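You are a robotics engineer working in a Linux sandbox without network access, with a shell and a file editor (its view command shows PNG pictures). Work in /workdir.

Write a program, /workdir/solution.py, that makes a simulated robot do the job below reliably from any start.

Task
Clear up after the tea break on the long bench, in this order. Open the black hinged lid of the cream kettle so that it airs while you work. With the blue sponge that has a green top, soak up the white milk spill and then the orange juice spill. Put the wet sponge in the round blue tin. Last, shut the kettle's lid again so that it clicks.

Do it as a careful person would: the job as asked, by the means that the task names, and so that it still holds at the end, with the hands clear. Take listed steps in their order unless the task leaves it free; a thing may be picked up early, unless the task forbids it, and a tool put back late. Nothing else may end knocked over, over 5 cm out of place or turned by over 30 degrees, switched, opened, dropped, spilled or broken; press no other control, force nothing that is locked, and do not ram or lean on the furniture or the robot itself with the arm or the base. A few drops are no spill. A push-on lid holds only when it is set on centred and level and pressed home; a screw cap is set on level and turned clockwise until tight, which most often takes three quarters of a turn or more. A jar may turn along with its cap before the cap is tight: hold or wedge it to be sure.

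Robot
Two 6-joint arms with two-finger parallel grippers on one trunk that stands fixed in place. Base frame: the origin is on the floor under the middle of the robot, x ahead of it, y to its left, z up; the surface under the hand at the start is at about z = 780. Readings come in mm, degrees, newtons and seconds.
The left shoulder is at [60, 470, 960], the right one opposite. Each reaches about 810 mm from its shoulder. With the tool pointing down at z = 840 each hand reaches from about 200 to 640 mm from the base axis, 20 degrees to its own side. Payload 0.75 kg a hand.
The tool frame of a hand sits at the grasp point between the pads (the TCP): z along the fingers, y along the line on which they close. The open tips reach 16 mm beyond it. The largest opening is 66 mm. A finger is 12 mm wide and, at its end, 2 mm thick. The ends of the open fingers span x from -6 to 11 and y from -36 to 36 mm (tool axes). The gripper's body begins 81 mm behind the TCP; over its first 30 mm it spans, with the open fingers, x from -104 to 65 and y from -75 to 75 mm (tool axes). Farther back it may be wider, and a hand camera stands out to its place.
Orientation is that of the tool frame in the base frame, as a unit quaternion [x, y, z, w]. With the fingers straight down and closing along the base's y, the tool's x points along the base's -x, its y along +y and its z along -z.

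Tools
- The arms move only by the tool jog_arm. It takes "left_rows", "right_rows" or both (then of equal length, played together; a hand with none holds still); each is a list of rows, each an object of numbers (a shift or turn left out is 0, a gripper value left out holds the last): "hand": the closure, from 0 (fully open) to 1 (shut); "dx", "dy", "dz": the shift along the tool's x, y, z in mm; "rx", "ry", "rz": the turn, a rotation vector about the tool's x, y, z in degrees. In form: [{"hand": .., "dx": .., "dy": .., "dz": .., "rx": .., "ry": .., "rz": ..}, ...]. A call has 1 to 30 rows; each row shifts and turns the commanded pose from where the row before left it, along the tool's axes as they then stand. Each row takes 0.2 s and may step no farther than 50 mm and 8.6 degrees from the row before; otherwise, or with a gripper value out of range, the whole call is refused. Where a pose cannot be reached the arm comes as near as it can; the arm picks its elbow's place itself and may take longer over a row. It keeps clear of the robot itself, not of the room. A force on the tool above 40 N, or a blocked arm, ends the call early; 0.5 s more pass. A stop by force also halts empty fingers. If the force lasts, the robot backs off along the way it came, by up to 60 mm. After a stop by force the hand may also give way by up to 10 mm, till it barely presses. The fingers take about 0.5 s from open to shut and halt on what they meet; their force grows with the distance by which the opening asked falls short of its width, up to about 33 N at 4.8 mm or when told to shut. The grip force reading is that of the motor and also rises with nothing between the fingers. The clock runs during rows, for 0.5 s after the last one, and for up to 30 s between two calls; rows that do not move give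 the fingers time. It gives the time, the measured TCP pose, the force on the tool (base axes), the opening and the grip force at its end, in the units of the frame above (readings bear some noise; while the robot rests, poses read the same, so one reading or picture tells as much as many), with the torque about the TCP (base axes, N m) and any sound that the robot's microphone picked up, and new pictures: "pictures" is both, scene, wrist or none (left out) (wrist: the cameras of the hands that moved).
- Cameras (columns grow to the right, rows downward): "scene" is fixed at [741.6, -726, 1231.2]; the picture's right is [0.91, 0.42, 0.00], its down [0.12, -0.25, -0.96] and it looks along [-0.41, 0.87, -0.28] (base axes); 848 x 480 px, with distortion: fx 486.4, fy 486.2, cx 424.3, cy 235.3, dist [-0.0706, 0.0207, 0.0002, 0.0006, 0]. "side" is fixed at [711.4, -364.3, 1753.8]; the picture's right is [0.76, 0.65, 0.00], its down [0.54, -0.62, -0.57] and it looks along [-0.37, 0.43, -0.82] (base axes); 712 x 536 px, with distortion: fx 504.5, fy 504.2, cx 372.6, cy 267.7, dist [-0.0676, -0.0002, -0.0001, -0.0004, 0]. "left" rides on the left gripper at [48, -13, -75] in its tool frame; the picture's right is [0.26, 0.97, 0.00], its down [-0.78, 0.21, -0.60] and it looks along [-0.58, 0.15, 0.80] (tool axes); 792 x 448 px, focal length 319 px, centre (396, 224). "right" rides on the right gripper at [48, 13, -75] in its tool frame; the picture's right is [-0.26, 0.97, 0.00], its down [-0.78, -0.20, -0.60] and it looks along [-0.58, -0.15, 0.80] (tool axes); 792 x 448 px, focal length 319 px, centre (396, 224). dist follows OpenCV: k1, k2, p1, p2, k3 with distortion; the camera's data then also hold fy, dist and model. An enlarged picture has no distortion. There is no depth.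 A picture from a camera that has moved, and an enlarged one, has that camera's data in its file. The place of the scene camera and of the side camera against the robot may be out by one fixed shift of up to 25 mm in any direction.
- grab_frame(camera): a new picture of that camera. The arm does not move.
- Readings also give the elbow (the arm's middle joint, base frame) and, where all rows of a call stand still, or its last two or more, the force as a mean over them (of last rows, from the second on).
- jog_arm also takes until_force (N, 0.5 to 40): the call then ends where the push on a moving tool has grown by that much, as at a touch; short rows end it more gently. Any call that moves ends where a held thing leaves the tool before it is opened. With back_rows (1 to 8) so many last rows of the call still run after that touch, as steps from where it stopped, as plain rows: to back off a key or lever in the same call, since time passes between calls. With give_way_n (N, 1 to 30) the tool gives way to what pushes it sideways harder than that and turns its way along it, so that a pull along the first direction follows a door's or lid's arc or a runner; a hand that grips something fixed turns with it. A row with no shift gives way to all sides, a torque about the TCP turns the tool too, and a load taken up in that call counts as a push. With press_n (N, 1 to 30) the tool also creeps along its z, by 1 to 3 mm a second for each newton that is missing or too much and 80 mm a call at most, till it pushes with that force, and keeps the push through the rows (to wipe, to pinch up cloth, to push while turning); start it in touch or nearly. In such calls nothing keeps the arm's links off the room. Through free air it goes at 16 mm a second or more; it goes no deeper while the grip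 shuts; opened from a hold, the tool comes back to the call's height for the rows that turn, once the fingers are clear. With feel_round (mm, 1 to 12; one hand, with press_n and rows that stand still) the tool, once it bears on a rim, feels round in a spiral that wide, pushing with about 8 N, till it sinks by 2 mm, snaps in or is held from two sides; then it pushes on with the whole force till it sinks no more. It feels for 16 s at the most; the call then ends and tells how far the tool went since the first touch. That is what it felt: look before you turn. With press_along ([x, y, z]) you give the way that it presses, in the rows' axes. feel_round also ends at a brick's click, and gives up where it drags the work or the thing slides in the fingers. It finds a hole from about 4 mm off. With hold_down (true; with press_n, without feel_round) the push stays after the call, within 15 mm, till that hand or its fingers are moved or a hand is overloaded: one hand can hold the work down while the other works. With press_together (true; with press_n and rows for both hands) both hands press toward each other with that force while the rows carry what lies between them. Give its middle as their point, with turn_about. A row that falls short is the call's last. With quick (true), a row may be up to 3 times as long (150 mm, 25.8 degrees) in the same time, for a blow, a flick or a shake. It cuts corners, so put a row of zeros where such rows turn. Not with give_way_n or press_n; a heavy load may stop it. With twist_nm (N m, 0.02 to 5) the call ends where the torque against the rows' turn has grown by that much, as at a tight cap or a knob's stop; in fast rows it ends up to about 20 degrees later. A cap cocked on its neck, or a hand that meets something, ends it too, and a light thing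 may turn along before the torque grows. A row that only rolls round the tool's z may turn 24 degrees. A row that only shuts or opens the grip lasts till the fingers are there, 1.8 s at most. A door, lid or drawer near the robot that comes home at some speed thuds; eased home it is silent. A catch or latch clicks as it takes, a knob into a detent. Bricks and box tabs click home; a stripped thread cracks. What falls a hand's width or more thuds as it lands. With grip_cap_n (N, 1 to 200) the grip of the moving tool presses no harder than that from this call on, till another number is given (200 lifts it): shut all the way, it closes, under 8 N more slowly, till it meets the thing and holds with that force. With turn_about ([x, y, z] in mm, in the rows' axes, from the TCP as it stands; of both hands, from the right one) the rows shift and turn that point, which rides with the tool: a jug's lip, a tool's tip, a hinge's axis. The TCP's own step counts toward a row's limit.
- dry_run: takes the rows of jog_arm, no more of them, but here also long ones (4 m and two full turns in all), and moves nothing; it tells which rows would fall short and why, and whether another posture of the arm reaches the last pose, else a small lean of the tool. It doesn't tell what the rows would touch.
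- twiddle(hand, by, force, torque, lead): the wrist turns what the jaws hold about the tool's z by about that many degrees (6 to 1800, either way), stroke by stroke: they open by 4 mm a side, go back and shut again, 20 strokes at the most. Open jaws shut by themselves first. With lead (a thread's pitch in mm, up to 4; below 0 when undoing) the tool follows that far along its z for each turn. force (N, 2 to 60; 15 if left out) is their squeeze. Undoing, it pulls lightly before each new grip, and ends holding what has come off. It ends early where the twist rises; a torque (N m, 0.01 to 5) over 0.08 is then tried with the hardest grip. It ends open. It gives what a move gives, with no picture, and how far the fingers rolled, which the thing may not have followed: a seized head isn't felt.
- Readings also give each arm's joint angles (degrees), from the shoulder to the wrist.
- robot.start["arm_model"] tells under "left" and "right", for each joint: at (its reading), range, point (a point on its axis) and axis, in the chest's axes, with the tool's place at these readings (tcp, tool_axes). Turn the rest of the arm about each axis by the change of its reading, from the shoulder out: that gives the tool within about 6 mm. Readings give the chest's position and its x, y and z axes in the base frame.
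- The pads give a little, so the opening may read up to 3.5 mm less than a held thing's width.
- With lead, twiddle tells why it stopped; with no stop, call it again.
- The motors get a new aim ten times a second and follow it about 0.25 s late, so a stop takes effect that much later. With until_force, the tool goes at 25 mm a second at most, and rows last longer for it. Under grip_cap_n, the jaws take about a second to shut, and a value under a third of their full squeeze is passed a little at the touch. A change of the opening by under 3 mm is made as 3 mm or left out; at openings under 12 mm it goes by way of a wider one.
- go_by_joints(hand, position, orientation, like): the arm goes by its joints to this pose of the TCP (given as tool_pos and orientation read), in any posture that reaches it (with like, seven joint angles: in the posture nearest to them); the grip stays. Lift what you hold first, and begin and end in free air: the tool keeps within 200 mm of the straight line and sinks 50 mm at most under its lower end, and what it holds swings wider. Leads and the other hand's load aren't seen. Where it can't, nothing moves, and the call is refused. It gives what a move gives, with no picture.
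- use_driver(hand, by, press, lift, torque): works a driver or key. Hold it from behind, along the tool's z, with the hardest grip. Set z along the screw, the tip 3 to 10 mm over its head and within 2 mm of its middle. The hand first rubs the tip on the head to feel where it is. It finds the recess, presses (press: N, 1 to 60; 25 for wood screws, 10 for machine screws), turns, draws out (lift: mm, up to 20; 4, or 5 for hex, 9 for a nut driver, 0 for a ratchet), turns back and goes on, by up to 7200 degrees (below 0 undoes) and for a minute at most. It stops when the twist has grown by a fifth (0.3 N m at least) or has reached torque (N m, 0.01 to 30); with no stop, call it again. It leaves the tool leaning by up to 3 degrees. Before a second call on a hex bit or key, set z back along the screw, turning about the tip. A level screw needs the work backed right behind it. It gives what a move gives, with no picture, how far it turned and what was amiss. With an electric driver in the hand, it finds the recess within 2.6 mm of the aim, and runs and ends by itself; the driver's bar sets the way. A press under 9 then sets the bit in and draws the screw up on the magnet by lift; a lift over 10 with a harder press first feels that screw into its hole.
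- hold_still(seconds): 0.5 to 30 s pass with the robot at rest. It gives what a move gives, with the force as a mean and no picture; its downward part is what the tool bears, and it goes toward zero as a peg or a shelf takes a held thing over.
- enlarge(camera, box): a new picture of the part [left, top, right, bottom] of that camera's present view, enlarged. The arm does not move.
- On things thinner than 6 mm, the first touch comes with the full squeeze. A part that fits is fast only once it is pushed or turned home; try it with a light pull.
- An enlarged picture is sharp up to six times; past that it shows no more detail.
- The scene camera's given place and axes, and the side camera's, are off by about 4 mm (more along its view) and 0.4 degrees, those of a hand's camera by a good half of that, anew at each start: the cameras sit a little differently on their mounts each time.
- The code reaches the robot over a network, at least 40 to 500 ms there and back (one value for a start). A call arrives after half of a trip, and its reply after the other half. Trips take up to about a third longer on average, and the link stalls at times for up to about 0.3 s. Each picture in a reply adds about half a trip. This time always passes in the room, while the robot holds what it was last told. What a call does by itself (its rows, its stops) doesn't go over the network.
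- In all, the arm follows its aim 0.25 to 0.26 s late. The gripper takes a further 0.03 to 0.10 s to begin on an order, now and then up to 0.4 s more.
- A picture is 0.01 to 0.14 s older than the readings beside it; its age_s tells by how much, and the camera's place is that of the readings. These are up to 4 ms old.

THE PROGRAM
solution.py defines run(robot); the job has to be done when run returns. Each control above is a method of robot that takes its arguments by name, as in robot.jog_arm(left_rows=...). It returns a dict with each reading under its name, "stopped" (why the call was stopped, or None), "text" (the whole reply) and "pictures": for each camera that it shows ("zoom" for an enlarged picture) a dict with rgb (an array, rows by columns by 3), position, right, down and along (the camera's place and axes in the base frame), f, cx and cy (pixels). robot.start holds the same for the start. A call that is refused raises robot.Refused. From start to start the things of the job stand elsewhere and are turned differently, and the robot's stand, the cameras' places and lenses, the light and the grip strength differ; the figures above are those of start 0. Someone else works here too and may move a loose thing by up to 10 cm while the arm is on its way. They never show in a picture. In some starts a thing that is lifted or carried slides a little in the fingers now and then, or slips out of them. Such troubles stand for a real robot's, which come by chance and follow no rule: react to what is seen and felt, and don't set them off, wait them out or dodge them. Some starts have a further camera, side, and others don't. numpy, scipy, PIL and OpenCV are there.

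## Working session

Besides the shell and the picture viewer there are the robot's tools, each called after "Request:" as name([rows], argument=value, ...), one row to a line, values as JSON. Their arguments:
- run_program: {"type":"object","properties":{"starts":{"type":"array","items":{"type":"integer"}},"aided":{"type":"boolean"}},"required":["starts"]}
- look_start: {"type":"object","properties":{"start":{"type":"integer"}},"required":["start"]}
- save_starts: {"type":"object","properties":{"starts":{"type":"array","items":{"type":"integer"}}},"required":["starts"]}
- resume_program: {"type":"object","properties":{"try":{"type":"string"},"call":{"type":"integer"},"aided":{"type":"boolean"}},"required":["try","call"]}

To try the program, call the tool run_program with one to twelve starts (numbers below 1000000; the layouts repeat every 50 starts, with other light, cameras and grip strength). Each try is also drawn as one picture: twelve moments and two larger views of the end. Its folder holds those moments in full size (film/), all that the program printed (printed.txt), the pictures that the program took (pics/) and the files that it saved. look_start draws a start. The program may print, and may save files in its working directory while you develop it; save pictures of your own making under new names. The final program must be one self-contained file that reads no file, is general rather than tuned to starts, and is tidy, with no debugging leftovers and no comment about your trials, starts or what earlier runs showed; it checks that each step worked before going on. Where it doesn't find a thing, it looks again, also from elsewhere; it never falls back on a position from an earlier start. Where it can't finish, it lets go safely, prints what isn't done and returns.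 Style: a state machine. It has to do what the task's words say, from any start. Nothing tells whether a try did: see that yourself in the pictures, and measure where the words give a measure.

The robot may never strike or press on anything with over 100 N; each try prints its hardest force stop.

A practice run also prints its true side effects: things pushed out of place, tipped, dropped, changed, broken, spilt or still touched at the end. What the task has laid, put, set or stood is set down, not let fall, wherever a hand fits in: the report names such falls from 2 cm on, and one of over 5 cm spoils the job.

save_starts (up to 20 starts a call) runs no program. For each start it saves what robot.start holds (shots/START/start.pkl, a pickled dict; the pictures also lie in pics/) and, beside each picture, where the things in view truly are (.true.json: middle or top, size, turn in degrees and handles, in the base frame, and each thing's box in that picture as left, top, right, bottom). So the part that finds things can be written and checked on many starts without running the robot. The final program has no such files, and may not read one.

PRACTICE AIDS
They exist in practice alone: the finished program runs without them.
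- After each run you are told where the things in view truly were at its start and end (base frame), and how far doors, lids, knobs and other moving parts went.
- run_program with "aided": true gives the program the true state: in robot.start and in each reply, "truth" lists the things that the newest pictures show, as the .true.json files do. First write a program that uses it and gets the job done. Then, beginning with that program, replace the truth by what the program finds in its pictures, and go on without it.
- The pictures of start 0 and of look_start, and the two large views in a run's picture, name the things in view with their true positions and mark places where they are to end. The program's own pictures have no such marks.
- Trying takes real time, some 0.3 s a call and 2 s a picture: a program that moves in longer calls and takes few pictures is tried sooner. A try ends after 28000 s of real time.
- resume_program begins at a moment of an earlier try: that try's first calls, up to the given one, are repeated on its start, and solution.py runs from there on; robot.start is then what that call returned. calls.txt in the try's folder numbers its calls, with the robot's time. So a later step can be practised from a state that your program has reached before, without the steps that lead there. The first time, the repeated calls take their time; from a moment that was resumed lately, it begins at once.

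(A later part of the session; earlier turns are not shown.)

```bash
cd /workdir && cat src/d_fit.py src/e_kettle.py
```

```text
# ---------------------------------------------------------------- fitting known shapes to edges

BLUE_EDGE, GREEN_EDGE = unit(np.array([-1.0, 0.0, 1.0])), unit(np.array([-0.6, 1.0, -0.6]))


class Fit:
    """A shape's place as one view shows it: x, y, z of its foot, heading, the view's tilt (2), a joint angle."""

    def __init__(self, view, shape, state):
        self.view, self.shape, self.state = view, shape, np.array(state, float)
        self.match, self.count, self.information = 0.0, 0, None

    origin = property(lambda self: self.state[:3])
    heading = property(lambda self: self.state[3])
    error = property(lambda self: np.array([self.state[4], self.state[5], 0.0]))
    angle = property(lambda self: self.state[6])

    def world(self, points):
        return points @ turn(z=self.heading).T + self.origin

    def pixels(self, points):
        return self.view.pixels(self.world(points), self.error)

    def eye(self):
        return (self.view.eye(self.error) - self.origin) @ turn(z=self.heading)

    def reading(self, position, axes):
        """What the arm will read when the tool stands at this pose in the shape's frame."""
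        return self.world(position), turn(*-self.error) @ turn(z=self.heading) @ axes

    def fingertip(self):
        tip = self.view.position + turn(*self.error) @ self.view.axes @ FINGERTIP
        return (tip - self.origin) @ turn(z=self.heading)

    def outline(self, points, spacing=5.0):
        """Points along the silhouette of a convex cloud, with their outward normals in the picture."""
        uv = self.pixels(points)
        corners = cv2.convexHull(uv.astype(np.float32), returnPoints=False)[:, 0]
        corners = np.r_[corners, corners[0]]
        travel = np.r_[0, np.cumsum(np.linalg.norm(np.diff(uv[corners], axis=0), axis=1))]
        marks = np.linspace(0, travel[-1], int(np.clip(travel[-1] / spacing, 16, 200)), endpoint=False)
        index = np.minimum(np.searchsorted(travel, marks, side="right"), len(corners) - 1)
        a, b = corners[index - 1], corners[index]
        share = (marks - travel[index - 1]) / (travel[index] - travel[index - 1] + 1e-9)
        normals = unit((uv[b] - uv[a])[:, ::-1] * [1, -1])
        return points[a] + share[:, None] * (points[b] - points[a]), normals

    def curve(self, points, outward):
        """Normals in the picture of a closed curve, on the side of the given offsets."""
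        uv = self.pixels(points)
        normals = unit((np.roll(uv, -1, 0) - np.roll(uv, 1, 0))[:, ::-1] * [1, -1])
        return normals * np.sign(((self.pixels(points + outward) - uv) * normals).sum(1))[:, None]

    def edges(self, reach):
        """The shape's edges in view, each with the offset and strength of the picture's edge next to it."""
        points, normals, polarity, moving = self.shape.edges(self)
        uv = self.pixels(self.shape.posed(points, moving, self.angle))
        keep = self.view.shows(uv)
        keep[0] = True
        points, normals, polarity, moving, uv = (a[keep] for a in (points, normals, polarity, moving, uv))
        offsets = np.arange(-reach - 1, reach + 1.01, 0.5)
        probes = uv[:, None] + offsets[:, None] * normals[:, None]
        sideways = 1.5 * normals[:, None, ::-1] * [1, -1]
        tone = sum(cv2.remap(self.view.tone, (probes + k * sideways).astype(np.float32), None, cv2.INTER_LINEAR,
                             borderMode=cv2.BORDER_REPLICATE) for k in (-1, 0, 1)) / 3
        drop = (tone[:, :-4] - tone[:, 4:]) / 2
        signed = (drop * polarity[:, None]).sum(-1)
        strength = np.where(polarity.any(1)[:, None], signed, np.linalg.norm(drop, axis=-1))
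        strength = np.maximum(strength, 0) * self.view.shows(probes[:, 2:-2])
        offsets = offsets[2:-2]
        peak = (strength >= np.roll(strength, 1, 1)) & (strength >= np.roll(strength, -1, 1))
        peak[:, [0, -1]] = False
        merit = peak * strength / (strength + 0.12) * np.exp(-(offsets / reach) ** 2)
        best, rows = np.clip(merit.argmax(1), 1, len(offsets) - 2), np.arange(len(uv))
        before, top, after = (strength[rows, best + k] for k in (-1, 0, 1))
        found = offsets[best] + 0.25 * np.clip((after - before) / np.maximum(2 * top - before - after, 1e-6), -1, 1)
        weight = np.clip((top * (merit.max(1) > 0) - 0.025) / 0.06, 0, 1)
        return points, moving, normals, uv + found[:, None] * normals, found, weight

    def refine(self, reaches=(24, 18, 12, 8, 5, 3, 3), angle_spread=0.01):
        prior = np.array([*self.state[:2], BENCH, self.heading, 0, 0, self.angle])
        spread = np.array([100, 100, 6, 100, 4, 4, angle_spread])
        for reach in reaches:
            points, moving, normals, targets, found, weight = self.edges(reach)
            if weight.sum() < 15:
                return self
            scale = 0.3 + reach / 5

            def misses(state):
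                uv = Fit(self.view, self.shape, state).pixels(self.shape.posed(points, moving, state[6]))
                return ((uv - targets) * normals).sum(1) / scale

            for _ in range(3):
                miss = misses(self.state)
                slopes = np.stack([(misses(self.state + 0.01 * step) - miss) / 0.01 for step in np.eye(7)], 1)
                trust = 0.4 * weight / (1 + miss ** 2) ** 1.5
                self.information = slopes.T @ (slopes * trust[:, None]) + np.diag(spread ** -2.0)
                self.state -= np.linalg.solve(self.information, slopes.T @ (trust * miss) + (self.state - prior) / spread ** 2)
        return self.rate()

    def rate(self, reach=3, width=1.3):
        *_, found, weight = self.edges(reach)
        self.count = len(found)
        self.match = (weight * np.exp(-(found / width) ** 2 / 2)).sum() / (len(found) + 10)
        return self


def joined(parts):
    """Edge lists (points, normals, polarity, moving) as one."""
    return (np.vstack([p[0] for p in parts]), np.vstack([p[1] for p in parts]),
            np.vstack([np.tile(p[2], (len(p[0]), 1)) for p in parts]),
            np.concatenate([np.full(len(p[0]), p[3]) for p in parts]))


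def best_fit(view, shape, states, angle_spread=0.01):
    """The best of the fits that begin at these states."""
    fits = [Fit(view, shape, state).refine((28, 18, 11, 7, 4)) for state in states]
    return max(fits, key=lambda fit: fit.match).refine((8, 5, 3, 3), angle_spread)


def scattered(state, count, scale=1.0):
    """A state and others near it."""
    noise = RANDOM.normal(size=(count, 7)) * [4, 4, 3, 3, 2.5, 2.5, 0] * scale
    noise[0] = 0
    return np.asarray(state, float) + noise


class Calibration:
    """Estimates by how much each joint stands off its reading, from all sightings of things that stood still."""
    OFFSET_SPREAD = np.array([1.0, 1.0, 1.2, 2.5, 2.5, 2.5])
    FIT_SPREAD = np.array([2.0, 2.0, 1.5, 1.3, 0.6, 0.6])

    def __init__(self, arms):
        self.arms = arms
        self.sightings, self.places, self.latest = [], [], {}

    def moved(self, name):
        self.latest.pop(name, None)

    @staticmethod
    def restated(state, pose, new_pose):
        """A fit's state, had the hand stood at the new pose."""
        fitted = turn(*state[4:6]) @ pose[1]
        yaw = turn_vector(new_pose[1] @ fitted.T)[2]
        spin = turn(z=yaw)
        return np.r_[new_pose[0] + spin @ (state[:3] - pose[0]), state[3] + yaw,
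                     turn_vector(spin @ fitted @ new_pose[1].T)[:2]]

    def add(self, name, fit):
        """Take in a fit, then restate it and its view with the better offsets."""
        view, period = fit.view, fit.shape.PERIOD
        index = self.latest.get(name)
        if index is None or np.linalg.norm(self.places[index][:2] - fit.origin[:2]) > 35:
            index = self.latest[name] = len(self.places)
            self.places.append(fit.state[[0, 1, 3]])
        spread = 9 * np.linalg.inv(fit.information)[:6, :6] + np.diag(self.FIT_SPREAD ** 2)
        self.sightings.append((SIDES.index(view.arm.side), view.motors, (view.position, view.axes), fit.state.copy(),
                               index, period, np.linalg.inv(np.linalg.cholesky(spread))))
        self.solve()
        pose = view.position, view.axes
        view.refresh()
        fit.state[:6] = self.restated(fit.state, pose, (view.position, view.axes))

    def place(self, name):
        return np.r_[self.places[self.latest[name]][:2], BENCH]

    def solve(self):
        def misses(values):
            offsets, places = values[:12].reshape(2, 6), values[12:].reshape(-1, 3)
            rows = [(offsets / self.OFFSET_SPREAD).ravel()]
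            for arm, motors, pose, state, index, period, weights in self.sightings:
                x, y, heading = places[index]
                miss = self.restated(state, pose, pose_of(SIDES[arm], motors + offsets[arm])) - [x, y, BENCH, heading, 0, 0]
                miss[3] = wrapped(miss[3], period)
                rows.append(weights @ miss)
            return np.concatenate(rows)

        start = np.concatenate([self.arms[side].offsets for side in SIDES] + self.places)
        values = least_squares(misses, start, loss="soft_l1", f_scale=1.5, max_nfev=5).x
        self.places = list(values[12:].reshape(-1, 3))
        for side, offsets in zip(SIDES, values[:12].reshape(2, 6)):
            self.arms[side].offsets = offsets


# ---------------------------------------------------------------- the kettle

def spouted(radius, tip, z):
    """A ring that bulges out to the spout's tip."""
    bulge = np.exp(-(wrapped(np.arange(0, 360, 3.0)) / 18) ** 2)[:, None]
    return ring(1, 0, 120) * (radius + (tip - radius) * bulge) + UP * z


class Kettle:
    """Axis at the origin, spout toward +x, heights over the bench."""
    PERIOD = 360.0
    HINGE = np.array([-58.5, 0.0, 199.0])
    KNOB = np.array([14.5, 0.0, 222.0])
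    RIM, LID_FRONT = 196.0, 42.0
    BODY = rings([(76, 11), (78, 22), (68, 90), (62.5, 165)])
    BAND, LIP = spouted(58, 77, 192), spouted(58.7, 80, 195.5)
    LID = np.minimum(rings([(57.5, 197.5), (58.5, 199), (57, 201), (46.8, 204.8), (23.4, 208.7)]), [LID_FRONT, 999, 999])
    HEAD = rings([(8.3, 217), (11.3, 220.2), (11.3, 223.8), (8.3, 227)], 36, 13.5)
    CREAM = unit(np.array([1.0, 0.7, 0.0]))
    BODY_BALLS = np.array([(0, 0, 25, 80), (0, 0, 85, 72), (0, 0, 138, 66), (62, 0, 180, 22), (-80, 0, 172, 22),
                           (-112, 0, 165, 22), (-120, 0, 125, 22), (-116, 0, 85, 22), (-95, 0, 45, 24)]
                          + [(*point, 22) for point in ring(40, 180, 10)], float)
    LID_BALLS = np.array([(*point, 13) for point in np.minimum(ring(47, 201, 14), [30, 999, 999])]
                         + [(0, 0, 202, 18), (*KNOB, 13)], float)

    @classmethod
    def posed(cls, points, moving, angle):
        return np.where(np.reshape(moving, (-1, 1)), (points - cls.HINGE) @ turn(y=-angle).T + cls.HINGE, points)

    @classmethod
    def edges(cls, fit):
        eye = fit.eye()
        lid_eye = cls.posed(eye, True, -fit.angle)[0]

        def clear_of_lid(points):
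            points = cls.posed(points, True, -fit.angle)
            share = (cls.HINGE[2] - points[:, 2]) / (lid_eye[2] - points[:, 2])
            cross = points + share[:, None] * (lid_eye - points)
            return (share < 0) | (share > 1) | (np.hypot(*cross[:, :2].T) > 58) | (cross[:, 0] > cls.LID_FRONT + 1)

        parts = []
        points, normals = fit.outline(cls.BODY)
        cross = points + (eye - points) * ((cls.RIM - points[:, 2]) / (eye[2] - points[:, 2]))[:, None]
        beside_rim = np.hypot(*cross[:, :2].T) > 59 + 22 * np.exp(-(bearing(cross.T) / 18) ** 2)
        keep = (points[:, 2] < 160) & clear_of_lid(points) & beside_rim
        parts.append((points[keep], normals[keep], cls.CREAM, False))
        outward = unit(np.cross(np.roll(cls.BAND, -1, 0) - np.roll(cls.BAND, 1, 0), UP))
        sight = unit(eye - cls.BAND)
        flare = np.clip(np.hypot(*cls.BAND[:, :2].T) - 57, 0, None) / 30
        facing = (sight * outward).sum(1) - flare * sight[:, 2]
        keep = (facing > 0.25) & (cls.BAND[:, 0] > -50)
        parts.append((cls.BAND[keep], fit.curve(cls.BAND, UP)[keep], cls.CREAM, False))
        keep = (facing < 0) & clear_of_lid(cls.LIP)
        parts.append((cls.LIP[keep], fit.curve(cls.LIP, outward)[keep], np.zeros(3), False))
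        for cloud in (cls.LID, cls.HEAD):
            points, normals = fit.outline(cls.posed(cloud, True, fit.angle), 4.0)
            keep = clear_of_lid(points) if cloud is cls.HEAD else np.ones(len(points), bool)
            parts.append((cls.posed(points, True, -fit.angle)[keep], normals[keep], np.zeros(3), True))
        return joined(parts)

    @classmethod
    def balls(cls, origin, heading, angle):
        centres = np.vstack([cls.BODY_BALLS[:, :3], cls.posed(cls.LID_BALLS[:, :3], True, angle)])
        return placed(centres, origin, turn(z=heading)), np.r_[cls.BODY_BALLS[:, 3], cls.LID_BALLS[:, 3]]

    @classmethod
    def search(cls, view, angles):
        """The best fit anywhere on the bench: a dark top on a bright body on a dark ground."""
        flank = np.vstack([arc(radius, z, 55, 5) for radius, z in ((76, 30), (69, 85), (64, 140), (60, 180))])
        patches = (flank, view.bright), (arc(93, 0, 90, 10), ~view.bright), (rings([(22, 203), (44, 203)], 9), ~view.bright)
        places = bench_grid(10.0)
        errors = [(x, y, 0) for x in (-4, 0, 4) for y in (-4, 0, 4)]
        scores = np.array([view.likeness(places, patches, error) for error in errors])
        states = []
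        for i in peaks(places, scores.max(0), 60.0, 3):
            states += [[*places[i], heading, *errors[scores[:, i].argmax()][:2], angle]
                       for heading in range(0, 360, 30) for angle in angles]
        return best_fit(view, cls, scattered(best_fit(view, cls, states).state, 10), 3.0)

    @classmethod
    def knob_pose(cls, angle, back=0.0):
        """The grip on the knob, closing along the hinge; the hand leans over as the lid rises."""
        axes = tool_axes(180, -min(65.0, 10 + 0.7 * angle))
        return cls.posed(cls.KNOB, True, angle)[0] - (8 + back) * axes[:, 2], axes

    @classmethod
    def spout_pose(cls, facing, back=0.0, lever=0.0):
        """Fingertips in the spout, under the lid's front edge; `lever` rocks them over the spout's lip."""
        axes = turn(y=22) @ tool_axes(facing, 8)
        position = np.array([43.5, 0.0, 186.0]) - axes @ FINGERTIP - back * axes[:, 2]
        lip = np.array([69.0, 0.0, cls.RIM])
        return lip + turn(y=lever) @ (position - lip) + [lever / 4.5, 0, 0], turn(y=lever) @ axes
```

```bash
cd /workdir && cat src/f_sponge.py src/g_tin.py src/h_room.py
```

```text
# ---------------------------------------------------------------- the sponge

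def blobs(mask, least):
    """The pixels (u, v) of each connected patch, largest first."""
    count, labels, stats, _ = cv2.connectedComponentsWithStats(mask.astype(np.uint8))
    order = 1 + np.argsort(-stats[1:, cv2.CC_STAT_AREA])
    return [np.argwhere(labels == i)[:, ::-1].astype(float) for i in order[:8] if stats[i, cv2.CC_STAT_AREA] >= least]


class Sponge:
    """The sponge lying on one of its faces: long side along x, known by the outline of its upper layer."""
    PERIOD = 180.0

    def __init__(self, size, layer, colour):
        self.size, self.colour = np.array(size), colour
        length, width, height = size
        corners = [arc(8, 0, 45, 6) @ turn(z=45 + 90 * i).T + [x * (length / 2 - 8), y * (width / 2 - 8), 0]
                   for i, (x, y) in enumerate(((1, 1), (-1, 1), (-1, -1), (1, -1)))]
        edge = np.vstack(corners)
        top = edge * [1 - 2 / length, 1 - 2 / width, 1] + height * UP
        self.layer = np.vstack([top, edge + (height - 1.5) * UP, edge + (height - layer) * UP])
        self.body = np.vstack([self.layer, edge + 1.5 * UP])

    @staticmethod
    def posed(points, moving, angle):
        return points

    def edges(self, fit):
        polarity = {"green": GREEN_EDGE, "blue": BLUE_EDGE, None: np.zeros(3)}[self.colour]
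        parts = [(*fit.outline(self.layer, 3.0), polarity, False)]
        if self.colour == "green":
            points, normals = fit.outline(self.body, 4.0)
            low = points[:, 2] < self.size[2] - 12
            parts.append((points[low], normals[low], BLUE_EDGE, False))
        return joined(parts)

    def search(self, view, masked):
        """Fits on the patches of this face's colour."""
        colour = view.green if self.colour == "green" else view.blue | view.green
        mask = cv2.morphologyEx((colour & ~view.hidden & ~masked).astype(np.uint8), cv2.MORPH_OPEN, np.ones((3, 3)))
        fits = []
        for patch in blobs(mask, 150)[:4]:
            points = view.on_level(patch, BENCH + self.size[2] - 4)
            (x, y), sides, angle = cv2.minAreaRect(points[:, :2].astype(np.float32))
            if 25 < min(sides) and max(sides) < 190 and on_bench(np.array([x, y])):
                headings = (angle, angle + 90, angle + 45, angle - 45)
                fits.append(best_fit(view, self, np.vstack([scattered([x, y, BENCH, h, 0, 0, 0], 3, 0.7) for h in headings])))
        return fits


UPRIGHT = Sponge((94.5, 64.3, 32.0), 7.0, "green")
TUMBLED = (Sponge((94.5, 64.3, 32.0), 25.0, "blue"), Sponge((94.5, 32.0, 64.3), 63.0, None),
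           Sponge((64.3, 32.0, 94.5), 93.0, None))


# ---------------------------------------------------------------- the tin

class Tin:
    PERIOD = 1e-3
    RADIUS, HEIGHT, FLOOR = 97.5, 85.0, 7.0

    @staticmethod
    def posed(points, moving, angle):
        return points

    @classmethod
    def edges(cls, fit):
        rim = ring(cls.RADIUS, cls.HEIGHT, 90)
        points, normals = fit.outline(rings([(cls.RADIUS, 1), (cls.RADIUS, cls.HEIGHT)], 120), 4.0)
        wall = points[:, 2] < cls.HEIGHT - 8
        return joined([(rim, fit.curve(rim, rim * [0.01, 0.01, 0]), np.zeros(3), False),
                       (points[wall], normals[wall], BLUE_EDGE, False)])

    @classmethod
    def balls(cls, place):
        centres = np.vstack([rings([(70, 25), (70, 60)], 16), rings([(30, 60)], 5)])
        return place + centres, np.full(len(centres), 33.0)

    @classmethod
    def search(cls, view):
        """The best fit anywhere on the bench: a blue wall round an inside that is not blue."""
        wall = np.vstack([arc(cls.RADIUS, z, 55, 7) for z in (15, 45, 72)])
        around = np.vstack([arc(cls.RADIUS + 14, 0, 80, 9), ring(cls.RADIUS - 14, cls.HEIGHT, 14)])
        places = bench_grid(6.0)
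        scores = view.likeness(places, [(wall, view.blue), (around, ~view.blue)])
        return best_fit(view, cls, np.vstack([scattered([*places[i], 0, 0, 0, 0], 5) for i in peaks(places, scores, 60, 2)]))


# ---------------------------------------------------------------- spills and the cabinet

def liquid_mask(view, name):
    red, _, blue = np.moveaxis(view.rgb, -1, 0)
    return view.orange if name == "juice" else view.bright & (red < 1.2 * blue) & (blue < 1.3 * red)


def spill_in(view, name, masked):
    """Points of the largest patch of this liquid that lies whole in view with bare bench round it."""
    colour = liquid_mask(view, name) & ~masked & ~view.hidden
    for patch in blobs(cv2.morphologyEx(colour.astype(np.uint8), cv2.MORPH_OPEN, np.ones((3, 3))), 150):
        points = view.on_level(patch, BENCH)
        middle, sides, _ = cv2.minAreaRect(points[:, :2].astype(np.float32))
        if not (on_bench(np.array(middle)) and 35 < min(sides) and max(sides) < min(170, 2.2 * min(sides))):
            continue
        hull = points[cv2.convexHull(points[:, :2].astype(np.float32), returnPoints=False)[:, 0]]
        outward = unit(hull - [*middle, BENCH])
        near, far = view.pixels(hull + 5 * outward), view.pixels(hull + 18 * outward)
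        whole = (view.shows(near) & ~view.at(masked, near)).all()
        if whole and view.at(view.bright | view.orange | view.blue, far).mean() < 0.15:
            return points
    return None


def cabinet_corner(views):
    """The near corner of the black cabinet at the back left, from (view, masked) pairs; None if none shows it."""
    step = 6.0
    x, y = np.meshgrid(np.arange(250, 800, step), np.arange(-50, 750, step), indexing="ij")
    cells = np.stack([x, y, np.full(x.shape, BENCH)], -1)
    black, bare = np.zeros(x.shape, bool), np.zeros(x.shape, bool)
    for view, masked in views:
        uv = view.pixels(cells)
        shown = view.shows(uv) & ~view.at(masked, uv) & (np.linalg.norm(cells - view.eye(), axis=-1) < 800)
        if shown.sum() > 500:
            grey = view.at(view.grey, uv)
            dark = grey < 0.5 * np.percentile(view.grey[~view.hidden & ~view.bright], 65)
            black |= shown & dark
            bare |= shown & ~dark
    votes = (black & ~bare) * 1.0 - bare
    window = np.ones((int(130 / step),) * 2)
    score = cv2.filter2D(votes, -1, window, anchor=(0, 0), borderType=cv2.BORDER_CONSTANT)
    around = cv2.filter2D(black * ~bare * 1.0, -1, np.ones((2 * len(window),) * 2), borderType=cv2.BORDER_CONSTANT)
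    inside = cv2.filter2D(black * ~bare * 1.0, -1, window, anchor=(0, 0), borderType=cv2.BORDER_CONSTANT)
    best = np.unravel_index((score - (around - inside)).argmax(), x.shape)
    return cells[best][:2] if score[best] > 0.25 * window.size else None


# ---------------------------------------------------------------- clearance and routes

MARGIN, USABLE = 40.0, 12.0
PLATE_EDGE, PLATE_TOP = 190.0, 832.0
CLUTTER = 120.0


def ball_gaps(centres, others, radii):
    """Distance from each centre to the nearest of the other balls."""
    squares = (centres ** 2).sum(-1)[..., None] + (others ** 2).sum(-1) - 2 * centres @ others.T
    return (np.sqrt(np.maximum(squares, 0)) - radii).min(-1)


def corner_gap(a, b):
    """Distance from the quadrant where both coordinates are negative."""
    return np.hypot(np.maximum(a, 0), np.maximum(b, 0)) + np.minimum(np.maximum(a, b), 0)


def frames(first, toward):
    """Right-handed axes whose first one is given and whose second one is square to `toward`."""
    second = unit(np.cross(toward, first))
    return np.stack([first, second, np.cross(first, second)], -1)


class Room:
    """What has been seen so far, and how far an arm keeps from it."""

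    def __init__(self, arms):
        self.arms = arms
        self.kettle = None
        self.tin = None
        self.cabinet = None
        self.sponge = None
        self.keep_dry = []

    def other(self, side):
        return self.arms[SIDES[side == "left"]]

    def screens(self, side, tin=True, kettle=True):
        """Balls of what can stand between this arm's camera and the bench."""
        balls = [self.other(side).balls()]
        if self.kettle is not None and kettle:
            balls.append(Kettle.balls(self.kettle[:3], self.kettle[3], self.kettle[6]))
        if self.tin is not None and tin:
            balls.append(Tin.balls(self.tin))
        return np.vstack([centres for centres, _ in balls]), np.concatenate([radii for _, radii in balls])

    def clearance(self, side, joints, gap=OPENING, load=(), ignore=()):
        centres, radii = arm_balls(side, joints, gap, load)
        x, y, z = np.moveaxis(centres, -1, 0)
        gaps = [z - BENCH + (MARGIN if "bench" in ignore else MARGIN / 2), corner_gap(x - PLATE_EDGE, z - PLATE_TOP)]
        if self.kettle is not None:
            origin, heading, angle = self.kettle[:3], self.kettle[3], self.kettle[6]
            ahead = (centres - origin) @ turn(z=heading)[:, 0]
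            gaps.append(corner_gap(ahead + 130, z - BENCH - CLUTTER))
            if "kettle" not in ignore:
                gaps.append(ball_gaps(centres, *Kettle.balls(origin, heading, angle)))
        if self.tin is not None and "tin" not in ignore:
            gaps.append(corner_gap(np.hypot(x - self.tin[0], y - self.tin[1]) - Tin.RADIUS, z - BENCH - Tin.HEIGHT))
        if self.cabinet is not None:
            gaps.append(corner_gap(self.cabinet[0] - x, self.cabinet[1] - y))
        if self.sponge is not None and "sponge" not in ignore:
            gaps.append(corner_gap(np.hypot(x - self.sponge[0], y - self.sponge[1]) - 50, z - BENCH - 32) + MARGIN / 2)
        if "arm" not in ignore:
            gaps.append(ball_gaps(centres, *self.other(side).balls()) - MARGIN / 4)
        return (np.min(gaps, 0) - radii).min(-1)

    def ease(self, side, joints, gap=OPENING, load=(), ignore=("arm", "bench", "sponge")):
        """Clearance and reach as one figure; from USABLE up a pose will do."""
        ease = np.minimum(USABLE + 3 * joint_room(joints), MARGIN)
        reached = ease > 0
        ease[reached] = np.minimum(ease[reached], self.clearance(side, joints[reached], gap, load, ignore))
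        return ease

    def vantage(self, arm, points, extras=None, reserved=None, **screens):
        """Joints from which the arm's camera shows these points, and as many of the extras as it can."""
        count, middle = 5000, points.mean(0)
        eyes = RANDOM.uniform([170, SHOULDERS[arm.side][1] - 560, 1150], [400, SHOULDERS[arm.side][1] + 560, 1340], (count, 3))
        rays = unit(arm.camera.rays(RANDOM.uniform([280, 60], [510, 200], (count, 2))))
        axes = frames(unit(middle - eyes), RANDOM.normal(size=(count, 3))) @ np.swapaxes(frames(rays, UP), 1, 2)
        joints = np.vstack([joints_for(arm.side, eyes - axes @ arm.camera.lens, axes), arm.joints])
        joints = joints[(joint_room(joints) > 3) & (pose_of(arm.side, joints)[0][:, 2] > 1080)][-500:]
        position, axes = pose_of(arm.side, joints)
        eyes = position + axes @ arm.camera.lens
        hidden = arm.camera.fingers(PICTURE, OPENING)
        centres, radii = self.screens(arm.side, **screens)

        def seen(targets):
            uv = arm.camera.pixels((targets - position[:, None]) @ axes)
            u, v = np.moveaxis(np.clip(uv, 10, np.array(PICTURE[::-1]) - 10), -1, 0)
            framed = (u == uv[..., 0]) & (v == uv[..., 1]) & ~hidden[v.astype(int), u.astype(int)]
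            offsets = centres - eyes[:, None]
            along = unit(targets - eyes[:, None]) @ np.swapaxes(offsets, 1, 2)
            before = (along > 0) & (along < np.linalg.norm(targets - eyes[:, None], axis=-1)[..., None])
            return framed & ~(before & ((offsets ** 2).sum(-1)[:, None] - along ** 2 < (radii + 12) ** 2)).any(-1)

        clear = self.clearance(arm.side, joints)
        if reserved is not None:
            own, own_radii = arm_balls(arm.side, joints, OPENING)
            clear = np.minimum(clear, (ball_gaps(own, *reserved) - own_radii).min(-1) - MARGIN / 4)
        cost = (1500 * (1 - seen(points).mean(1)) + 30 * np.maximum(MARGIN + 10 - clear, 0)
                + 0.5 * np.linalg.norm(joints - arm.joints, axis=1) + 60 * (joints != arm.joints).any(1)
                + 0.5 * np.linalg.norm((eyes - middle)[:, :2], axis=1))
        if extras is not None:
            cost -= 400 * seen(extras).mean(1)
        return joints[cost.argmin()]

    def route(self, side, start, goal, gap, load):
        """A short way through joint space that keeps clear, or None. A load is kept low and off other spills."""
        share = np.linspace(0, 1, 31)[:, None]
        bends = np.sin(np.pi * share * [1, 2, 3])
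        straight = start + share * (goal - start)
        least = min(MARGIN / 2, *self.clearance(side, np.array([start, goal]), gap, load)) - 6

        def rated(shapes):
            paths = np.clip(straight + bends @ shapes, np.minimum(JOINTS_LOW, straight), np.maximum(JOINTS_HIGH, straight))
            clear = self.clearance(side, paths, gap, load)
            tool = pose_of(side, paths)[0]
            steps = np.linalg.norm(np.diff(tool, axis=-2), axis=-1) + np.linalg.norm(np.diff(paths, axis=-2), axis=-1)
            cost = (steps ** 2).sum(-1) ** 0.5 * 5.5 + 0.15 * (np.maximum(MARGIN - clear, 0) ** 2).sum(-1)
            if len(load):
                cost += 1.5 * np.maximum(tool[..., 2] - BENCH - 60, 0).mean(-1)
                for spot in self.keep_dry:
                    cost += 0.05 * (np.maximum(120 - np.linalg.norm(tool[..., :2] - spot[:2], axis=-1), 0) ** 2).sum(-1)
            return cost + 200 * np.maximum(least - clear.min(-1), 0), paths, clear.min(-1)

        best = np.zeros((3, 6))
        cost, path, clear = rated(best)
        if clear >= min(MARGIN, least + 26) and not len(load):
            return path
        for spread in (25, 25, 18, 12, 12, 8, 8, 5, 5, 3, 3, 2):
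            shapes = best + RANDOM.normal(size=(70, 3, 6)) * spread * RANDOM.random((70, 1, 1)) * [[1], [0.4], [0.2]]
            costs, paths, clears = rated(shapes)
            i = costs.argmin()
            if costs[i] < cost:
                best, cost, path, clear = shapes[i], costs[i], paths[i], clears[i]
        return path if clear >= least else None
```

```bash
cd /workdir && cat src/i_arm.py src/j_grasp.py
```

```text
# ---------------------------------------------------------------- moving an arm

class Trouble(Exception):
    """A step could not be carried out as planned."""


class Arm:
    """Turns joint paths into rows, leading each joint by the slack that its friction takes up."""
    SLACK = np.array([0.18, 0.85, 0.5, 0.15, 0.35, 0.2])

    def __init__(self, robot, side):
        self.robot, self.side = robot, side
        self.camera = Camera(side)
        self.offsets = np.zeros(6)
        self.bias = np.array([0.0, -0.3, 0.0, 0.0, -0.1, 0.0])
        self.load = ()
        self.sounds = []
        self.read(robot.start)
        self.aim_here()

    joints = property(lambda self: self.motors + self.offsets)
    intended = property(lambda self: self.course + self.offsets)
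    position = property(lambda self: pose_of(self.side, self.joints)[0])
    axes = property(lambda self: pose_of(self.side, self.joints)[1])

    def balls(self):
        return arm_balls(self.side, self.joints, self.gap, self.load)

    def read(self, reply):
        axes = Rotation.from_quat(reply[f"{self.side}_orientation"]).as_matrix()
        self.motors = joints_for(self.side, np.array(reply[f"{self.side}_tool_pos"], float), axes)
        self.gap = reply[f"{self.side}_finger_gap"]
        self.sounds.append(str(reply.get("heard", "")))

    def aim_here(self):
        self.aim, self.course, self.lead = pose_of(self.side, self.motors), self.motors, np.zeros(6)

    def jog(self, rows, **options):
        reply = self.robot.jog_arm(**{f"{self.side}_rows": rows}, **options)
        self.read(reply)
        if reply["stopped"] or "commanded pose is now the measured" in reply["text"]:
            self.aim_here()
        return reply

    def grip(self, gap, rows=1, **options):
        """Open or shut the fingers where they are."""
        self.jog([{"hand": float(np.clip(1 - gap / OPENING, 0, 1))}] * rows, **options)

    def look(self):
        rgb = self.jog([{"dx": 0.0}], pictures="wrist")["pictures"][self.side]["rgb"]
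        if self.gap > OPENING - 0.5 and self.camera.pictures < 3:
            self.camera.calibrate(rgb)
        return View(self, rgb)

    def follow(self, path, step=38.0, touching=False):
        """Run along a joint path. Clear of contact, what is left over at its end corrects the later leads."""
        commands = [joints_for(self.side, *self.aim)]
        for target in np.array(path) - self.offsets:
            count = int(np.abs(target - self.course).max()) + 1
            for joints in np.linspace(self.course, target, count + 1)[1:]:
                self.lead = np.clip(self.lead + 8 * (joints - self.course), self.bias - self.SLACK, self.bias + self.SLACK)
                self.course = joints
                commands.append(joints + self.lead)
        aims = self.row_ends(np.array(commands), step)
        for first in range(0, len(aims), 30):
            rows = []
            for position, axes in aims[first:first + 30]:
                move = np.r_[(position - self.aim[0]) @ self.aim[1], turn_vector(self.aim[1].T @ axes)]
                rows.append(dict(zip(("dx", "dy", "dz", "rx", "ry", "rz"), move.tolist())))
                self.aim = position, axes
            stopped = self.jog(rows)["stopped"]
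            if stopped:
                raise Trouble(f"the {self.side} arm {stopped}")
        if not touching:
            self.bias = np.clip(self.bias + 0.6 * (self.course - self.motors), -2.5, 2.5)
            self.course, self.lead = self.motors, commands[-1] - self.motors

    def row_ends(self, commands, step):
        """Poses along the commanded joint path, a row apart and closer together toward its end."""
        positions, axes = pose_of(self.side, commands)
        turns = np.degrees(Rotation.from_matrix(np.swapaxes(axes[:-1], 1, 2) @ axes[1:]).magnitude())
        shifts = np.linalg.norm(np.diff(positions, axis=0), axis=1)
        effort = np.r_[0, np.cumsum(np.maximum(shifts / step, turns / min(7.5, step / 3)) + 1e-6)]
        marks = np.linspace(0, effort[-1], int(effort[-1]) + 2)[1:]
        if len(marks) > 2:
            marks = np.insert(marks, -1, marks[-1] - marks[0] / 3)
        return list(zip(*pose_of(self.side, np.stack([np.interp(marks, effort, q) for q in commands.T], 1))))

    def through(self, poses, step=20.0, touching=False):
        """Straight lines through these tool poses."""
        position, axes = pose_of(self.side, self.intended)
        path = []
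        for end, end_axes in poses:
            swing = turn_vector(end_axes @ axes.T)
            count = int(max(np.linalg.norm(end - position) / 10, np.linalg.norm(swing) / 3)) + 1
            path += [joints_for(self.side, position + share * (end - position), turn(*swing * share) @ axes)
                     for share in np.linspace(0, 1, count + 1)[1:]]
            position, axes = end, end_axes
        if joint_room(np.array(path)).min() < min(joint_room(self.intended), 0) - 7:
            raise Trouble(f"the {self.side} arm does not reach that far")
        self.follow(path, step, touching)

    def settle(self, position, axes, tolerance=1.0, step=20.0):
        """Go straight to a pose in free air and correct until the readings agree with it."""
        for _ in range(4):
            self.through([(position, axes)], step)
            if np.linalg.norm(self.position - position) < tolerance:
                break

    def back_off(self, distance, lift=0.0):
        position, axes = pose_of(self.side, self.intended)
        self.through([(position - distance * axes[:, 2] + lift * UP, axes)])


# ---------------------------------------------------------------- ways to hold the sponge

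class Grasp:
    """A hold across the sponge's width, with the hand leaning along its length and shifted back from its middle."""

    def __init__(self, side, shape, tilt, shift):
        self.side, self.shape, self.tilt = side, shape, tilt
        length, width, height = shape.size
        self.position, self.axes = np.array([-shift, 0.0, height - 2]), tool_axes(0, tilt)
        self.corners = (shape.body[::3] - self.position) @ self.axes
        self.middle = (UP * height / 2 - self.position) @ self.axes
        centres = np.array([(x, y, z) for x in np.linspace(16 - length / 2, length / 2 - 16, 3)
                            for y in {16 - width / 2, width / 2 - 16} for z in {16, height - 16}])
        self.load = (np.c_[(centres - self.position) @ self.axes, np.full(len(centres), 17.0)],)

    def tool(self, places, headings):
        """Tool poses that put the sponge's foot at these places, turned to these headings."""
        spin = hinge(2, headings)
        return places + spin @ self.position, spin @ self.axes

    def approach(self, finger):
        """Tool poses in the sponge's frame. The opening is barely wider than the sponge, so one finger goes down
        beside it and nudges it before the other one follows."""
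        pivot = np.array([0.0, finger * OPENING / 2, self.shape.size[2] - 12])
        poses = []
        for roll, aside, lift in ((0, 0, 65), (14, 6, 32), (14, 6, 8), (14, -2.5, 8), (0, -4, 8), (0, -4, 0)):
            rolled = turn(x=-finger * roll)
            poses.append((pivot + rolled @ (self.position + lift * UP - pivot) + [0, finger * aside, 0], rolled @ self.axes))
        return poses

    def pick_ease(self, room, places, headings, finger):
        spin = hinge(2, headings)
        return np.min([room.ease(self.side, joints_for(self.side, places + spin @ position, spin @ axes))
                       for position, axes in self.approach(finger)], 0)

    def wipe_plan(self, room, points, margin=12.0):
        """The ease of wiping over these points, with the sponge's places and its heading."""
        outward = bearing(points.mean(0) - SHOULDERS[self.side])
        half = self.shape.size[:2] / 2 - 7
        best = -np.inf, None, None
        for swing in range(-90, 91, 10):
            spin = turn(z=outward + swing)
            local = (points @ spin)[:, :2]
            middle = (local.min(0) + local.max(0)) / 2
            reach = np.maximum(np.ptp(local, axis=0) / 2 + margin - half, [0, 12])
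            lanes = np.linspace(-reach[0], reach[0], 1 + int(np.ceil(reach[0] / half[0])))
            places = np.array([(middle[0] + lane, middle[1] + end * (-1) ** i * reach[1], BENCH)
                               for i, lane in enumerate(lanes) for end in (-1, 1)]) @ spin.T
            joints = joints_for(self.side, *self.tool(places, outward + swing))
            ease = room.ease(self.side, joints, 45, self.load).min() - abs(swing) / 45
            if ease > best[0]:
                best = ease, places, outward + swing
        return best

    def tin_plan(self, room):
        """The ease of laying the sponge in the tin, the tool pose for it and the lift that clears the rim."""
        floor, rim = BENCH + Tin.FLOOR, BENCH + Tin.HEIGHT
        outward = bearing(room.tin - SHOULDERS[self.side])

        def rated(values):
            axes = hinge(2, outward + values[:, 3]) @ hinge(0, values[:, 5]) @ hinge(1, -values[:, 4]) @ DOWN
            corners = (self.corners - self.middle) @ np.swapaxes(axes, 1, 2)
            drop = np.abs(values[:, 2])
            middle = np.c_[room.tin[:2] + values[:, :2], floor + drop - corners[..., 2].min(1)]
            position, lift = middle - axes @ self.middle, rim + 28 - floor - drop
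            low, high = (joints_for(self.side, position + up[:, None] * UP, axes) for up in (0 * lift, lift))
            inside = Tin.RADIUS - np.linalg.norm(corners[..., :2] + values[:, None, :2], axis=-1).max(1)
            centres, radii = arm_balls(self.side, low, OPENING)
            wall = np.hypot(np.linalg.norm((centres - room.tin)[..., :2], axis=-1) - Tin.RADIUS,
                            np.maximum(centres[..., 2] - rim, 0))
            wall = (np.minimum(wall, centres[..., 2] - floor) - radii).min(1)
            fall = middle[:, 2] - floor - 16
            eases = np.array([room.ease(self.side, joints, ignore=("arm", "bench", "sponge", "tin")) for joints in (low, high)]
                             + [USABLE + 1.5 * (inside - 10), USABLE + 2.5 * (wall - 3), USABLE + 0.9 * (42 - fall),
                                USABLE + 1.2 * (24 - drop)])
            return np.minimum(eases, MARGIN).mean(0) / 4 + eases.min(0), eases.min(0), position, axes, lift

        spread = np.array([14.0, 14.0, 12.0, 35.0, 20.0, 14.0])
        values = [0, 0, 0, 0, self.tilt, 0] + RANDOM.normal(size=(900, 6)) * spread
        for scale in (0.6, 0.45, 0.3, 0.2, 0.12, 0.06):
            leaders = values[np.argsort(-rated(values)[0])[:8]]
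            values = np.vstack([leaders, np.repeat(leaders, 25, 0) + RANDOM.normal(size=(200, 6)) * spread * scale])
        merit, ease, position, axes, lift = rated(values)
        best = merit.argmax()
        return ease[best], (position[best], axes[best]), lift[best]
```

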